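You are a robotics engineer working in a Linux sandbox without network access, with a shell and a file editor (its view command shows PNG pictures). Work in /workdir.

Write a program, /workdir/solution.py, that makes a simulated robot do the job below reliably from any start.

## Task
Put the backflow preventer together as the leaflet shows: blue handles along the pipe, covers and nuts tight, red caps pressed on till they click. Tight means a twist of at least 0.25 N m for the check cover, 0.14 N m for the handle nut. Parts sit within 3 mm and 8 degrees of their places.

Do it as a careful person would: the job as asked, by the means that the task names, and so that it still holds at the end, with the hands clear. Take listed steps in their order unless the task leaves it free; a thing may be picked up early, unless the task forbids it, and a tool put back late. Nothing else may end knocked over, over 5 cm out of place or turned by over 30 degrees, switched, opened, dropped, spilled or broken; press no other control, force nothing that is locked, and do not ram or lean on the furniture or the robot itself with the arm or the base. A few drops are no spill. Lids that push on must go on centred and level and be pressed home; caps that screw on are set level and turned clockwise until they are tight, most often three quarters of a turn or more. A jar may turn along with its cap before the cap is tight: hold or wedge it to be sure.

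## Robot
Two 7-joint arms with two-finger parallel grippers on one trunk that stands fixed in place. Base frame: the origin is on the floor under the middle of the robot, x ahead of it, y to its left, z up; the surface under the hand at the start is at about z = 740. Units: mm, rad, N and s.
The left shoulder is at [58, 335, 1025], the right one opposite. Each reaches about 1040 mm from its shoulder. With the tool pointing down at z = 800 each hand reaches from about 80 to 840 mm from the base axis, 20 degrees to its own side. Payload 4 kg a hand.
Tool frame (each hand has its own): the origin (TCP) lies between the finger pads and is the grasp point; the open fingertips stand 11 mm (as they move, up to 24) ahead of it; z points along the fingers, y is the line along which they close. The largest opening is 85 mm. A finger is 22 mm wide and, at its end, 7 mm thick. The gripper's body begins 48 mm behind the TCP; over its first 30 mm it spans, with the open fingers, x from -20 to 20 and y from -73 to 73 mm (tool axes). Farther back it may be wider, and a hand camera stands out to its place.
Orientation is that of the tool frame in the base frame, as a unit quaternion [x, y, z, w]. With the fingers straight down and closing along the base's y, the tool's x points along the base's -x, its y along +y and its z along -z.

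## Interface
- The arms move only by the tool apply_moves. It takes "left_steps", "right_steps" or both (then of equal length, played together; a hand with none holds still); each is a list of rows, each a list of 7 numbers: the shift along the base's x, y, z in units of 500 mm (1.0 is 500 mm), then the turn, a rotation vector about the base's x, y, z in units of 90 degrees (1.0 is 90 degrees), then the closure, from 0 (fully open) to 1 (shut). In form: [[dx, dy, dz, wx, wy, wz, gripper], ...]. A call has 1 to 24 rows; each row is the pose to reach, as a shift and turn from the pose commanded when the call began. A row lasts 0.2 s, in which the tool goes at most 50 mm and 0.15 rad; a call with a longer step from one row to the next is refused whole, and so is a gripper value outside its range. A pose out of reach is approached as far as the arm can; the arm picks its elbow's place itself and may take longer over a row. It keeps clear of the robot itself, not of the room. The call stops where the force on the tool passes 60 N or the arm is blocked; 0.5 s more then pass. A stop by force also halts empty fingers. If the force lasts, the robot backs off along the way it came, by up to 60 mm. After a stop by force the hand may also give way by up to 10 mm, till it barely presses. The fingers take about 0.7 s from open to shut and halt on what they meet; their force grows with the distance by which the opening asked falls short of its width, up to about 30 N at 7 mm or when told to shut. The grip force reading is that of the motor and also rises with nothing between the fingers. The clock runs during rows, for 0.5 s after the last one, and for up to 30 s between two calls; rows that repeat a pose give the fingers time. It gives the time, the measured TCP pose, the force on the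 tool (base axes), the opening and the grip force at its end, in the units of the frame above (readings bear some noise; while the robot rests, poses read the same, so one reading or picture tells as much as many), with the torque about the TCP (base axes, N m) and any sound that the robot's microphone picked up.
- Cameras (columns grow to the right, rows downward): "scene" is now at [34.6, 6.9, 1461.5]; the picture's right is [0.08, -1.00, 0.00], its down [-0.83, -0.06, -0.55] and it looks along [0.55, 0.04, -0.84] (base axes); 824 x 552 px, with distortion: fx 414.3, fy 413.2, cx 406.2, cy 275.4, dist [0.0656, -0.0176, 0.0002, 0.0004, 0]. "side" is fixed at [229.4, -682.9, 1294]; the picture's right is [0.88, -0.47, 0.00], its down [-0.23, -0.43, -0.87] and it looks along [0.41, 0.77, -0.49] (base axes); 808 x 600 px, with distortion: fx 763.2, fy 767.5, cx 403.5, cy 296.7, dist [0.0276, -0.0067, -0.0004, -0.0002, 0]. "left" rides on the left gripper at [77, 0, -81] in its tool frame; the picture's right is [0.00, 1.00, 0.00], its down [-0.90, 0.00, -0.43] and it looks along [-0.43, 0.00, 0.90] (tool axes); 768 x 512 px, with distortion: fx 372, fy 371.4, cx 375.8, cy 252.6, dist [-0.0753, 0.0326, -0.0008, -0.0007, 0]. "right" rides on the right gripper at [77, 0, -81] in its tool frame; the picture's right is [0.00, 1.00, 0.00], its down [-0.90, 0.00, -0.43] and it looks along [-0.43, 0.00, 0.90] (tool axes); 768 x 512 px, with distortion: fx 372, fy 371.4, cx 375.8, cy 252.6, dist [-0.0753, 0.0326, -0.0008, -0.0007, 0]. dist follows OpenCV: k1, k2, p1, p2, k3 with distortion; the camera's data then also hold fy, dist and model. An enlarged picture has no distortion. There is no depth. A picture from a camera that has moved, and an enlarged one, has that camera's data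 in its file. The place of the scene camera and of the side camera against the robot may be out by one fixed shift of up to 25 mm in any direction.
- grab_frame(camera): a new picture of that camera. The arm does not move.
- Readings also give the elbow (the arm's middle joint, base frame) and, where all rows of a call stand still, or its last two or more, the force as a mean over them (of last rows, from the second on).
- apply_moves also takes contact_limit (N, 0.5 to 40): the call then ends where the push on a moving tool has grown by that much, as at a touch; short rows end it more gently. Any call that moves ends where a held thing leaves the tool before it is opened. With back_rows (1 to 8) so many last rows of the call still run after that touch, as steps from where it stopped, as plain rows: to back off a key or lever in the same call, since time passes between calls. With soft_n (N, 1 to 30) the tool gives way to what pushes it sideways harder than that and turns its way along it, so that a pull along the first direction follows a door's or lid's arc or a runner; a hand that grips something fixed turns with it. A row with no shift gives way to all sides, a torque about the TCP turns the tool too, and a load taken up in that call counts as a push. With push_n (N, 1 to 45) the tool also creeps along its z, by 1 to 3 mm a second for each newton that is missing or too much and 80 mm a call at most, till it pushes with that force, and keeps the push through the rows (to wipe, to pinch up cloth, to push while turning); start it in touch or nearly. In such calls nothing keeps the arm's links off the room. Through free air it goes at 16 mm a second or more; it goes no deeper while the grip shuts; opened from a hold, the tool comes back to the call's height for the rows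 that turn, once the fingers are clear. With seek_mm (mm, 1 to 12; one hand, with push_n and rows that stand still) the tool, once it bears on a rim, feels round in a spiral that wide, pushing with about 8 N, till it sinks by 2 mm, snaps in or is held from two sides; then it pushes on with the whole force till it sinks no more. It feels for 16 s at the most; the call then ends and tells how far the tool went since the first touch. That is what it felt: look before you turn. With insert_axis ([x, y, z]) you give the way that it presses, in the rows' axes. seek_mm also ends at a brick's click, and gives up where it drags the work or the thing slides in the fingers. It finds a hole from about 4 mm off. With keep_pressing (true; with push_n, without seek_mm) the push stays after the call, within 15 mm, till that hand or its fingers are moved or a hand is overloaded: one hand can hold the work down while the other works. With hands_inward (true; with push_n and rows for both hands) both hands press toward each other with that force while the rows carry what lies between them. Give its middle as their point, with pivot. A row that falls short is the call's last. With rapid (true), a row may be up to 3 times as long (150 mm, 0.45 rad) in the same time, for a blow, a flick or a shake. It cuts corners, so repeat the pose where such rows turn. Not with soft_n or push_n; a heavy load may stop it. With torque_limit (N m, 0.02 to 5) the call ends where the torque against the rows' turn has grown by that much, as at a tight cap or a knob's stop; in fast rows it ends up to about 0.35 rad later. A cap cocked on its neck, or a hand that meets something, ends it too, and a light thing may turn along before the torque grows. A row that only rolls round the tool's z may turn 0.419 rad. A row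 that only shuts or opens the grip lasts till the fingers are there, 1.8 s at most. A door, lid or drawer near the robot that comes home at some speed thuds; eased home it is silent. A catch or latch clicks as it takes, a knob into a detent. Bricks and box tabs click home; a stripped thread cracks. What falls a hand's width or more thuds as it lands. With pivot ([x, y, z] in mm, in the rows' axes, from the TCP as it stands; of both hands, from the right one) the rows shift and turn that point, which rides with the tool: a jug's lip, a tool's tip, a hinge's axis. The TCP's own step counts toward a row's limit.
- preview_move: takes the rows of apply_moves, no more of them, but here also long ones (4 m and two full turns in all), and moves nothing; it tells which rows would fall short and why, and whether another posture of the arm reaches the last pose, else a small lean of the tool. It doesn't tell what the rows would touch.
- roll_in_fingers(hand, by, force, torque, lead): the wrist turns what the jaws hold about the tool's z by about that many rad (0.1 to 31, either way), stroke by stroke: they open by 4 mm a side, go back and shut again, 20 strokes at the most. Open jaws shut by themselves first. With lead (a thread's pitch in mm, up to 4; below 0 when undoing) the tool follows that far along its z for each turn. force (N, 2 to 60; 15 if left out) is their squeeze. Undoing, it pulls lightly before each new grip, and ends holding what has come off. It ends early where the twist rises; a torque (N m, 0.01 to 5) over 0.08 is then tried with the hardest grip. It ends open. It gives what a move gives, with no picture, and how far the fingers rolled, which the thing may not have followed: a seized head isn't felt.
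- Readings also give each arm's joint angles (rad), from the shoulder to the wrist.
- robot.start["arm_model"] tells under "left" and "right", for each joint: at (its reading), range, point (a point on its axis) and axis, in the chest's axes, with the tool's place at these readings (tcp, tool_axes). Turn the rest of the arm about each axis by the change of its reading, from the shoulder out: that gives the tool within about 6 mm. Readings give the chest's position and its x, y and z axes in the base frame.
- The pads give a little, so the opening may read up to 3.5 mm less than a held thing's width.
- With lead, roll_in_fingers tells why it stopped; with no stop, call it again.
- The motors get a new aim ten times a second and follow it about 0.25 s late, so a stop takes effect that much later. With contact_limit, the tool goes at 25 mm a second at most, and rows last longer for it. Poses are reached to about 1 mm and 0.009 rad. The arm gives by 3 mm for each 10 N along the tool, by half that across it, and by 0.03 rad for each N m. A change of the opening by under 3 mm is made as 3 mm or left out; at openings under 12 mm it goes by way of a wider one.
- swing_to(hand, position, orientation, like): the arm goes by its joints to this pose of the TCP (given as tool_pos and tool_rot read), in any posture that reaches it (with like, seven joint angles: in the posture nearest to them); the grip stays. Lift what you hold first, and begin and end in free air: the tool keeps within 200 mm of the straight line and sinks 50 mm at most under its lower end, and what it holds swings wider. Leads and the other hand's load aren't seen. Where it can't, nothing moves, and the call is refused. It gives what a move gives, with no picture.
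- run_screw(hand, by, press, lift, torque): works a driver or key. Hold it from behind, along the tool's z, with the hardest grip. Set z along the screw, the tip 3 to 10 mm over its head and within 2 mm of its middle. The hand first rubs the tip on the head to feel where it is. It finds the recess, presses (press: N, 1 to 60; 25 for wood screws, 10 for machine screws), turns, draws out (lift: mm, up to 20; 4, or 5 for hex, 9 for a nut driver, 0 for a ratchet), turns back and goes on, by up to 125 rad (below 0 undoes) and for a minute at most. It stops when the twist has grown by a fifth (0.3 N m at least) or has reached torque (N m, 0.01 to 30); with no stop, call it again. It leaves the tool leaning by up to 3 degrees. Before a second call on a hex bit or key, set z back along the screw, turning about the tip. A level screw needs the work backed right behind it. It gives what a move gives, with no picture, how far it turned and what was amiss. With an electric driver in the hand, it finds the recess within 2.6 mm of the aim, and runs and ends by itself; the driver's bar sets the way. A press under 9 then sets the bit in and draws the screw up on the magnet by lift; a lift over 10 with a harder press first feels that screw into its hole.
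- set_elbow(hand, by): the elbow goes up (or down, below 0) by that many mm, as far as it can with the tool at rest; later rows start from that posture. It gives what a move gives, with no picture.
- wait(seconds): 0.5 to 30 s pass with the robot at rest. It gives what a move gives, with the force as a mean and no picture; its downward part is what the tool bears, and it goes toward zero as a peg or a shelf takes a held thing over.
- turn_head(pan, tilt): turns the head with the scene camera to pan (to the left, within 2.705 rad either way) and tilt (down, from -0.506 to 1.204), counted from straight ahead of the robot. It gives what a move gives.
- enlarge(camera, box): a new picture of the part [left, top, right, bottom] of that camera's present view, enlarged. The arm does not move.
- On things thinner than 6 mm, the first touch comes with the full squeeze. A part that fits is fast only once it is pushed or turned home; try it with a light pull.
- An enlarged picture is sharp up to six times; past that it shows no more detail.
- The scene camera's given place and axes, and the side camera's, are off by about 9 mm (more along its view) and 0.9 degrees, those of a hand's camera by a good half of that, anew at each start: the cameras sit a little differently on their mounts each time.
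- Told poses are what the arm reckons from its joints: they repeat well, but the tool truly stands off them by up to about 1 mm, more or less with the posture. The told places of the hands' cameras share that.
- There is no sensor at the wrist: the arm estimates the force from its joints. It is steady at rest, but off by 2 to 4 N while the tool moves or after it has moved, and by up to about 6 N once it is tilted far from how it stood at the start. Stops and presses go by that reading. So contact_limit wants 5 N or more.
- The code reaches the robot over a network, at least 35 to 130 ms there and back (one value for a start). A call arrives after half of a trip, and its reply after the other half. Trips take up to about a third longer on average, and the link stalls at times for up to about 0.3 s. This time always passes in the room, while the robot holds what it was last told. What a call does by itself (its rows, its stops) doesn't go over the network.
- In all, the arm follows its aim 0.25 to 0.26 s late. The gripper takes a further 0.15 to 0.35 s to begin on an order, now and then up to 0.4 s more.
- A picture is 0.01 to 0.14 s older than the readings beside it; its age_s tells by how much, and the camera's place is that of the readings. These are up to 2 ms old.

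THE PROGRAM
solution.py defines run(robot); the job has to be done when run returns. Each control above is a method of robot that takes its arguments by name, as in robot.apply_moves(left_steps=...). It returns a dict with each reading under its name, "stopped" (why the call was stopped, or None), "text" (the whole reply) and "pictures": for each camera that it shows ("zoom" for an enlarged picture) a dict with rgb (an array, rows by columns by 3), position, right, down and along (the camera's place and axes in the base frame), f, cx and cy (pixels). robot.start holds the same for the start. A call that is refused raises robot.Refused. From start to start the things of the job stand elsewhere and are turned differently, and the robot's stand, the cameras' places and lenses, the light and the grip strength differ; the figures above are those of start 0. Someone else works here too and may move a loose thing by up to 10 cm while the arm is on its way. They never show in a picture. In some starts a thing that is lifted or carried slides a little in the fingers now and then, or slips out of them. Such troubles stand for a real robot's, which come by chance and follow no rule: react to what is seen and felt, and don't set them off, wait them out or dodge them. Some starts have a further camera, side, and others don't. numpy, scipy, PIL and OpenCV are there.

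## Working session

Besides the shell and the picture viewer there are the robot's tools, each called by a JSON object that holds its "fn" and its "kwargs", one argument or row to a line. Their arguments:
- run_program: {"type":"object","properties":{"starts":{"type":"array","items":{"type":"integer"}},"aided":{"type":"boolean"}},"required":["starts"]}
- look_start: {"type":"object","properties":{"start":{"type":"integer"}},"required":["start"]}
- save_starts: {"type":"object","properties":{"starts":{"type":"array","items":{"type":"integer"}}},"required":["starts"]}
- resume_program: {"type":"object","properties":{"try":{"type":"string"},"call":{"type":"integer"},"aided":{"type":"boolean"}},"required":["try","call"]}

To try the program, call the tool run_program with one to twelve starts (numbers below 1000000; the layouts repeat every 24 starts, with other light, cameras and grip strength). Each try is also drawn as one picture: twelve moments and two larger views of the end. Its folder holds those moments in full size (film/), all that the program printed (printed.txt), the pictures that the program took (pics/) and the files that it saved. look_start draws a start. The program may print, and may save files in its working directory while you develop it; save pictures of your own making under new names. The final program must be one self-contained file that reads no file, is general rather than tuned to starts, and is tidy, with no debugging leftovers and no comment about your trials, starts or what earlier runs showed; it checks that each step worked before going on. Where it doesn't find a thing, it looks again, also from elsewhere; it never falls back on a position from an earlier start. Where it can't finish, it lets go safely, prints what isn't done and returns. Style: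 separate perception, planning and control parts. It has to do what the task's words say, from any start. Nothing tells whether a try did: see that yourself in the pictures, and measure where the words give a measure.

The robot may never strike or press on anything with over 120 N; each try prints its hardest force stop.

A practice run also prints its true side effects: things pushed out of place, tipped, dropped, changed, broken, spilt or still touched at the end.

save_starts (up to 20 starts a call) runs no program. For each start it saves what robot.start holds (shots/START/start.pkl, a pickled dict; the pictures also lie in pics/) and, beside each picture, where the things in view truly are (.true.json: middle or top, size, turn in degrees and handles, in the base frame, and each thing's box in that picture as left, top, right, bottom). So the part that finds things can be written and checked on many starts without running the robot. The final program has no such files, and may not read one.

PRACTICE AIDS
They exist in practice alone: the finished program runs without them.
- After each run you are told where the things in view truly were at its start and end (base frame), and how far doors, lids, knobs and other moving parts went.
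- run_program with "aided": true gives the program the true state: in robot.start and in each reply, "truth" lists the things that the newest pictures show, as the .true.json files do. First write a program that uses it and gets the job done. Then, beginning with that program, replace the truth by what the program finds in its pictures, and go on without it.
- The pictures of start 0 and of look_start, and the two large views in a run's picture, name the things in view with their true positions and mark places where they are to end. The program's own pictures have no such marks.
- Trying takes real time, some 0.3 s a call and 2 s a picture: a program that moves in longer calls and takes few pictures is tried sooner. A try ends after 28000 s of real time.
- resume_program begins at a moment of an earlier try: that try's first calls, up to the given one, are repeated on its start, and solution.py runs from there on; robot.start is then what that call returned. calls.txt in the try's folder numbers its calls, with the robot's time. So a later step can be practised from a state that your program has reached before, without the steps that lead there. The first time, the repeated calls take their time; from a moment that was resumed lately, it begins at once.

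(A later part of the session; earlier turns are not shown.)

```bash
cd /workdir && ls && wc -l src/*.py && cat mk.sh devrun.py
```

```text
__pycache__
ba0.py
brief.sh
camtool.py
dev.py
dev_unwind.py
devrun.py
dv.py
e1.py
e10.py
e11.py
e2.py
e3.py
e4.py
e5.py
e6.py
e7.py
e8.py
e9.py
fit2.py
fitbody.py
fitparts.py
helix.py
helix2.py
helix3.py
mk.sh
mont.py
ortho.py
parts_data.py
pics
rs.py
runs
shots
show.py
solution.py
src
src_024b
start0
starts.py
t_boards.py
t_cap.py
t_ground.py
t_inv.py
t_joint.py
t_nut.py
t_place.py
t_plan.py
t_stray.py
t_wire.py
t_wire2.py
t_wood.py
tints.py
tmp
truth.py
tune.py
xl2.py
xl3.py
xlib.py
    24 src/00_dev.py
   200 src/10_geometry.py
   155 src/20_parts.py
   235 src/30_vision.py
   310 src/32_find.py
   135 src/34_measure.py
    97 src/40_arm.py
   340 src/42_plan.py
   166 src/60_hand.py
   152 src/62_look.py
   230 src/64_handle.py
   157 src/66_job.py
  2201 total
#!/bin/bash
cat src/[0-9]*.py "$@" > solution.py; python3 -m py_compile solution.py
def run(robot):
    try: Job(robot).run()
    except Exception: import traceback; say(traceback.format_exc()); print("EXC")
    finally: save()
```

```bash
cd /workdir && cat src/00_dev.py src/10_geometry.py src/20_parts.py
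```

```text
import time, pickle, json, sys
LOG=[]; TAG=['']
def say(*a): print(*a,file=open('say.txt','a'))
def note(**k): LOG[-1].setdefault('fits',[]).append(k)
import numpy as np
np.set_printoptions(precision=2, suppress=True, linewidth=200)
def trace(link,control,arguments,reply):
    link.n=getattr(link,'n',0)+1
    r=link.readings
    if control in ('grab_frame','enlarge'): return
    hs=[h for h in ('left','right') if h+'_steps' in arguments or arguments.get('hand')==h]
    extra=[l[:330].replace('the force on the tool changed by as much as was asked; the commanded pose now lies on the row\'s line, as far along as the tool got','TOUCH') for l in reply['text'].split('\n') if not l.startswith(('left_','right_','chest','head pan','time')) and 'joints allow' not in l]
    opt=' '.join('%s=%s'%(k[:7],len(v) if k.endswith('steps') else (np.round(v,2).tolist() if not isinstance(v,(str,bool)) else v)) for k,v in arguments.items())
    say('  .%d'%link.n,r['time'],control[:5].replace('apply',''),opt,*['%s F%s T%s o%s/%s q%s'%(r[h+'_tool_pos'],r[h+'_wrist_force'],r[h+'_torque'][2],r[h+'_opening'],r[h+'_finger_force'],[round(r[h+'_joint angles'][k],1) for k in (2,5,6)]) for h in hs or (['left','right'] if control=='wait' else [])],*extra)
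def keep(hand,pic,box):
    pic={k:v for k,v in pic.items() if k!='truth'}; pic['rgb']=cv2.imencode('.jpg',np.asarray(pic['rgb'])[...,::-1],[1,97,cv2.IMWRITE_JPEG_SAMPLING_FACTOR,cv2.IMWRITE_JPEG_SAMPLING_FACTOR_444])[1]
    h=hand.side
    LOG.append(dict(n=hand.link.n,tag=TAG[0],cam=h,box=box,pic=pic,mount=hand.mount,tint=hand.tint,state={k:v for k,v in hand.link.readings.items() if k.startswith(h)}))
def save(): pickle.dump(LOG,open('log.pkl','wb'))
SKIP=(); GO_ON=True; T0=time.time()
def report(part,body,place):
    l=inverse(body)@part.pose
    say('  at place',part.kind.name,l[:3,3]-[*place,part.kind.home],'tilt %.1f yaw %.0f match %.2f'%(np.degrees(angle_between(l[:3,2],UP)),np.degrees(heading(l[:3,0])),part.match),'HOME' if sits_home(part,body,place) else 'no')
    note(what='place',kind=part.kind.name,pose=part.pose)
import contextlib
import itertools
import re
from dataclasses import dataclass
from functools import cached_property, lru_cache

import cv2
import numpy as np
from scipy import ndimage
from scipy.spatial.transform import Rotation

# ======================================================================================
# Geometry. Lengths are in mm, angles in rad; a pose is a 4 x 4 matrix.
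# ======================================================================================

X, Y, UP = np.eye(3)


def unit(v):
    return v / np.maximum(np.linalg.norm(v, axis=-1, keepdims=True), 1e-12)


def length(v):
    return float(np.linalg.norm(v))


def turn(rotvec):
    return cv2.Rodrigues(np.asarray(rotvec, float))[0]


def rotvec_of(rot):
    return Rotation.from_matrix(rot).as_rotvec()


def angle_between(a, b):
    return float(np.arctan2(length(np.cross(a, b)), np.dot(a, b)))


def swing(a, b):
    """The shortest rotation that takes direction a to direction b."""
    axis = np.cross(a, b)
    if length(axis) < 1e-9:
        axis = np.cross(a, X if abs(a[0]) < 0.9 else Y)
    return turn(unit(axis) * angle_between(a, b))


def wrap(angle, period=2 * np.pi):
    return (angle + period / 2) % period - period / 2


def heading(v):
    return float(np.arctan2(v[1], v[0]))


def level(angle):
    """The horizontal direction with this heading."""
    return np.array([np.cos(angle), np.sin(angle), 0.0])


def pose(position=(0, 0, 0), rot=np.eye(3)):
    matrix = np.eye(4)
    matrix[:3, :3], matrix[:3, 3] = rot, position
    return matrix


def inverse(p):
    return pose(-p[:3, :3].T @ p[:3, 3], p[:3, :3].T)


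def apply(p, points):
    return np.asarray(points, float) @ p[:3, :3].T + p[:3, 3]


def shifted(p, by):
    return pose(p[:3, 3] + by, p[:3, :3])


def nudged(p, step):
    """The pose shifted by step[:3] and turned about its own origin by step[3:], in outer axes."""
    return pose(p[:3, 3] + step[:3], turn(step[3:]) @ p[:3, :3])


def apart(a, b):
    """A distance between two poses, in which a turn by 0.1 rad counts as 14 mm."""
    return length((a - b) * (100, 100, 100, 1))


def rise(value, start, end):
    """Goes from 0 at start to 1 at end, in either direction."""
    return np.clip((value - start) / (end - start), 0, 1)


def sphere(step):
    """Directions about this angle apart, in rings from straight up to straight down."""
    return np.array([np.sin(tilt) * level(around) + np.cos(tilt) * UP
                     for tilt in np.linspace(0, np.pi, round(np.pi / step) + 1)
                     for around in np.linspace(0, 2 * np.pi, max(round(2 * np.pi * np.sin(tilt) / step), 1), False)])


class Shape:
    """A solid made of convex four-sided faces, which can tell the edges that a camera sees of it."""

    def __init__(self, vertices, faces):
        self.vertices, self.faces = np.asarray(vertices, float), np.asarray(faces)
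        corner = self.vertices[self.faces]
        self.areas = np.cross(corner[:, 2] - corner[:, 0], corner[:, 3] - corner[:, 1]) / 2
        self.normals = unit(self.areas)
        ends = np.sort(np.stack([self.faces, np.roll(self.faces, -1, 1)], -1).reshape(-1, 2), 1)
        order = np.lexsort(ends.T)
        paired = np.flatnonzero((ends[order[1:]] == ends[order[:-1]]).all(1))
        self.edges = ends[order[paired]]
        self.sides = np.stack([order[paired], order[paired + 1]], 1) // 4
        self.crease = (self.normals[self.sides[:, 0]] * self.normals[self.sides[:, 1]]).sum(1) < 0.88

    def __add__(self, other):
        return Shape(np.vstack([self.vertices, other.vertices]),
                     np.vstack([self.faces, other.faces + len(self.vertices)]))

    def at(self, position=(0, 0, 0), rot=np.eye(3)):
        return Shape(self.vertices @ rot.T + position, self.faces)

    def facing(self, eye):
        return ((eye - self.vertices[self.faces[:, 0]]) * self.normals).sum(1) > 0

    def hides(self, eye, points):
        """Which of the points lie behind the shape, seen from the eye."""
        front = self.facing(eye)
        corner = self.vertices[self.faces[front]] - eye
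        normals, rays = self.normals[front], (points - eye).T.astype(np.float32)
        hidden = normals.astype(np.float32) @ rays < (normals * corner[:, 0]).sum(1)[:, None] - 0.05
        for k in range(4):
            hidden &= np.cross(corner[:, k], corner[:, (k + 1) % 4]).astype(np.float32) @ rays <= 0
        return hidden.any(0)

    def outline(self, eye, spacing):
        """Points along the creases and contours in sight, spaced by an angle of view.

        Gives each point's edge and its share of the way along that edge."""
        front = self.facing(eye)[self.sides]
        shown = np.flatnonzero((front[:, 0] != front[:, 1]) | (self.crease & front.any(1)))
        ends = unit(self.vertices[self.edges[shown]] - eye)
        span = np.linalg.norm(ends[:, 1] - ends[:, 0], axis=1)
        total = np.cumsum(span)
        along = np.arange(spacing / 2, total[-1], spacing)
        index = np.searchsorted(total, along)
        edge, share = shown[index], 1 - (total[index] - along) / span[index]
        seen = ~self.hides(eye, self.on_edges(edge, share)[0])
        return edge[seen], share[seen]

    def on_edges(self, edge, share):
        a, b = self.vertices[self.edges[edge, 0]], self.vertices[self.edges[edge, 1]]
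        return a + (b - a) * share[:, None], unit(b - a)

    def surface(self, eye, count):
        """So many points spread over the surface in sight."""
        corner, chance = self.vertices[self.faces], np.random.default_rng(0)
        seen = np.maximum((self.areas * unit(eye - corner[:, 0])).sum(1), 0)
        points = (corner[chance.choice(len(seen), 3 * count, p=seen / seen.sum())]
                  * chance.dirichlet(np.ones(4), 3 * count)[..., None]).sum(1)
        return np.resize(points[~self.hides(eye, points)], (count, 3))


def skin(rings):
    """The solid bounded by a closed series of rings of points. A ring of like points is a pole."""
    rings = np.asarray(rings, float)
    ring = np.arange(rings.size // 3).reshape(rings.shape[:2])
    pole = np.ptp(rings, axis=1).max(1) < 1e-9
    ring[pole] = ring[pole, :1]
    upper = np.roll(ring, -1, 0)
    faces = np.stack([ring, np.roll(ring, -1, 1), np.roll(upper, -1, 1), upper], -1)
    return Shape(rings.reshape(-1, 3), faces[~(pole & np.roll(pole, -1))].reshape(-1, 4))


def circle(radius, height, sides, phase=0.0):
    return [radius * level(phase + 2 * np.pi * k / sides) + height * UP for k in range(sides)]


def lathe(profile, sides=24, phase=0.0):
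    """The solid swept by a closed (radius, height) profile that runs outward at the bottom."""
    return skin([circle(radius, height, sides, phase) for radius, height in profile])


def rod(radius, bottom, top, sides=24, phase=0.0, chamfer=0.0):
    crown = [(radius, top - chamfer), (radius - chamfer, top)] if chamfer else [(radius, top)]
    return lathe([(0, bottom), (radius, bottom), *crown, (0, top)], sides, phase)


def hexagon(flats, bottom, top, phase=0.0):
    return rod(flats / np.sqrt(3), bottom, top, 6, phase)


def block(low, high):
    return Shape(list(itertools.product(*zip(low, high))),
                 [(0, 1, 3, 2), (4, 6, 7, 5), (0, 4, 5, 1), (2, 3, 7, 6), (0, 2, 6, 4), (1, 5, 7, 3)])


def slab(corners, half):
    """The solid between x = -half and x = half over four (y, z) corners, given counterclockwise."""
    a, b, c, d = corners
    return Shape([(x, *corner) for x in (-half, half) for corner in (a, d, b, c)], block(-UP, UP).faces)


# ======================================================================================
# The things of the job. A part's frame has its origin under its middle and z along its axis.
# The body's frame has its origin under the plate, x along the pipe and the cocks toward -y.
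# ======================================================================================

TABLE, BOARD, CLOTH, TALL = 740.0, 749.0, 800.0, 960.0
CHAMBERS, STEMS = [(-42, 0), (42, 0)], [(-128, 0), (128, 0)]
COCKS = [(-86, -40), (0, -40), (86, -40)]


def pipework_shape():
    shape = rod(16, -110, 110).at((0, 0, 42), turn(Y * np.pi / 2))
    for x, y in CHAMBERS:
        shape += lathe([(0, 21), (16, 21.5), (19.5, 24), (22, 28), (23, 33), (23, 83.1), (19.55, 83.1),
                        (18.35, 81.9), (18.35, 61.1), (0, 61.1)], 40).at((x, y, 0))
    for x, y in STEMS:
        shape += (rod(9.9, 45, 67.8) + rod(5.55, 67, 77.5, 4, np.pi / 4) + rod(4, 77, 89, 16, chamfer=1)).at((x, y, 0))
        valve = hexagon(33, 100.3, 112.7, np.pi / 6) + hexagon(33, 143.3, 155.7, np.pi / 6) + rod(18.55, 82, 94)
        valve += lathe([(0, 112), (16.2, 112), (18, 118), (19, 124), (19, 132), (18, 138), (16.2, 144), (0, 144)])
        shape += valve.at((0, 0, 42), turn(Y * np.sign(x) * np.pi / 2))
    for x, y in COCKS:
        shape += (hexagon(14.8, 35.3, 56, np.pi / 6) + rod(4.8, 55, 66, 16, chamfer=1)).at((x, y, 0))
        shape += rod(5.9, 5, 38, 12).at((x, 0, 42.1), turn(X * np.pi / 2))
    return shape


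def handle_shape():
    def ring(quarter, z):
        half = quarter + [(-x, y) for x, y in quarter[::-1]]
        return [(side * x, side * y, z) for side in (1, -1) for x, y in half]
    rim = [(28.6, 3.7), (28.1, 5.6), (26.6, 7.0), (24.6, 7.6), (9.8, 8.8)]
    hole = [(4.35, 1), (4.35, 2), (4.35, 3), (4.35, 4.35), (2, 4.35)]
    return skin([ring(hole, 0), ring(rim, 0), ring(rim, 11), ring(hole, 11)])


def nut_shape():
    def ring(z):
        return [6.55 / np.cos(wrap(a, np.pi / 3)) * level(a) + z * UP for a in np.arange(24) * np.pi / 12]
    return skin([circle(4.3, 0, 24), ring(0), ring(6.4), circle(4.3, 6.4, 24)])


def wire_points(turns):
    """Points on the spring's wire, about the spring's middle, so many turns from the wire's middle."""
    heights = np.interp(turns, (-4, -3.08, 3.08, 4), (-16, -15.25, 15.25, 16))
    return np.stack([6.8 * np.cos(2 * np.pi * turns), 6.8 * np.sin(2 * np.pi * turns), heights], -1)


FITTINGS = pipework_shape() + block((-55, -56.9, 9), (55, -42.8, 10.2))
BODY = FITTINGS + block((-159.7, -59.4, 0), (159.7, 59.4, 10))


@dataclass(frozen=True)
class Hold:
    """A way to take a part between the pads, across its axis."""
    width: float
    heights: tuple                  # points of the axis to go for, the best first
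    lines: tuple = tuple(range(0, 360, 15))     # headings of the closing line, in degrees
    floor: float = -np.inf          # the pads must stay above this height
    squeeze: float = 8.0            # by how much less than the width the fingers are asked to open
    pitch: float = np.radians(75)   # the part can be fitted with the tool this far off its axis; never if negative


@dataclass(eq=False)
class Kind:
    """A kind of part. Heights are those of its underside in the body's frame."""
    name: str
    shape: Shape
    places: list
    entry: float                    # where it begins to engage
    rest: float                     # where it comes to by a light push
    home: float                     # where it sits at the end
    snag: float                     # stopped this far above its rest, it has not gone in
    slack: float                    # it may be let go this far above its rest
    holds: list
    spin: float = 0.0               # the turn about its axis after which it looks the same; 0 if round
    two_way: bool = False           # the same either way up
    tight: float = 0.0              # the twist in N m that it must be screwed down with
    lead: float = 0.0               # its thread's pitch

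    @cached_property
    def middle(self):
        return self.shape.vertices[:, 2].max() / 2 * UP

    @cached_property
    def radius(self):
        return np.linalg.norm(self.shape.vertices - self.middle, axis=1).max()


FLATS, CORNERS = tuple(range(0, 360, 60)), tuple(range(30, 360, 60))
CAP = Kind("cap", lathe([(0, 11), (5.1, 11), (5.1, 1), (6.1, 0), (8.4, 0), (8.4, 14.8), (7.1, 16), (0, 16)]),
           COCKS, entry=66, rest=56.9, home=55.6, snag=4, slack=3, holds=[Hold(16.8, (11, 8, 14))])
SEAT = Kind("seat", lathe([(8.9, 0), (16.6, 0), (18, 1.4), (18, 30.9), (15.9, 30.9), (14.9, 29.9), (14.9, 4.9),
                           (9.9, 4.9), (8.9, 3.9)], 36),
            CHAMBERS, entry=83.1, rest=61.1, home=61.1, snag=5, slack=9, holds=[Hold(36, (27, 16), pitch=0.7)])
POPPET = Kind("poppet", lathe([(0, 0), (7, 0), (8.4, 1.5), (8.4, 5.3), (13.4, 5.3), (14.4, 6.3), (14.4, 10.1),
                               (4.5, 12), (4.5, 45.4), (3.3, 46.6), (0, 46.6)], 32),
              CHAMBERS, entry=92, rest=61.5, home=61.5, snag=3, slack=7, holds=[Hold(9, (39, 31), floor=15, pitch=1.6)])
SPRING = Kind("spring", lathe([(6, 0), (7.7, 0), (7.7, 33), (6, 33)]), CHAMBERS, entry=108, rest=72.5, home=72.5,
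              snag=6, slack=12, two_way=True, holds=[Hold(15.5, (28, 22), squeeze=3.5)])
GASKET = Kind("gasket", lathe([(18.3, 0), (22.6, 0), (22.6, 3.9), (18.3, 3.9)], 36), CHAMBERS, entry=108, rest=90,
              home=83.1, snag=5, slack=4, two_way=True, holds=[Hold(45.2, (3.1,), squeeze=27, pitch=0.1)])
COVER = Kind("cover", lathe([(0, 18), (23.4, 18), (23.4, 0), (27, 0), (27, 17), (20.2, 21.5), (13, 25), (0, 25)], 36)
             + hexagon(31.4, 21, 38.4, np.pi / 6),
             CHAMBERS, entry=104, rest=79.3, home=75, snag=3.3, slack=0, spin=np.pi / 3, tight=0.25, lead=1.5,
             holds=[Hold(31.4, (34,), FLATS, floor=26, pitch=0.09), Hold(54, (9,), pitch=-1)])
HANDLE = Kind("handle", handle_shape(), STEMS, entry=89, rest=67.8, home=67.8, snag=5, slack=2, spin=np.pi,
              two_way=True, holds=[Hold(17.6, (7,), (90, 270), pitch=0.6), Hold(57.2, (5.5,), (0, 180), pitch=-1)])
NUT = Kind("nut", nut_shape(), STEMS, entry=89, rest=86.3, home=78.8, snag=2.2, slack=0, spin=np.pi / 3, two_way=True,
           tight=0.14, lead=1.25, holds=[Hold(13.1, (3.2,), FLATS, floor=1, pitch=0.09),
                                         Hold(13.1, (3.2,), FLATS, pitch=-1), Hold(15, (3.2,), CORNERS, pitch=-1)])
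WALL_PINCH = Hold(8.8, (), squeeze=6.8)
LEAFLET = [CAP, SEAT, POPPET, SPRING, GASKET, COVER, HANDLE, NUT]


@dataclass(eq=False)
class Part:
    kind: Kind
    pose: np.ndarray
    match: float = 1.0

    @property
    def middle(self):
        return apply(self.pose, self.kind.middle)

    @property
    def tilt(self):
        return angle_between(self.pose[:3, 2], UP)

    @property
    def foot(self):
        return apply(self.pose, self.kind.shape.vertices)[:, 2].min()

    @property
    def solid(self):
        return self.kind.shape, self.pose

    def flipped(self):
        """The same solid, for a part that is the same either way up."""
        return Part(self.kind, self.pose @ pose(2 * self.kind.middle, turn(np.pi * X)), self.match)


def fingertip(opening):
    """How far the fingertips stand ahead of the TCP."""
    return float(np.interp(opening, (0, 17, 29, 42, 59, 72, 85), (24.1, 24.3, 23.7, 22.1, 19.1, 15.5, 11.0)))


def fingers_shape(opening):
    """Both fingers with their links in the tool's frame, a little larger than they are."""
    gap, tip = opening / 2, fingertip(opening)
    finger = block((-11.5, gap - 0.4, tip - 38), (11.5, gap + 8, tip + 0.5))
    finger += slab([(gap + 1, tip - 48), (gap + 17, tip - 48), (gap + 14, tip - 1), (gap + 1, tip - 1)], 9)
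    finger += slab([(max(gap - 9, 0), -64), (78, -64), (gap + 38, tip - 48), (gap + 1, tip - 41)], 17)
    return finger + finger.at(rot=turn(np.pi * UP))
```

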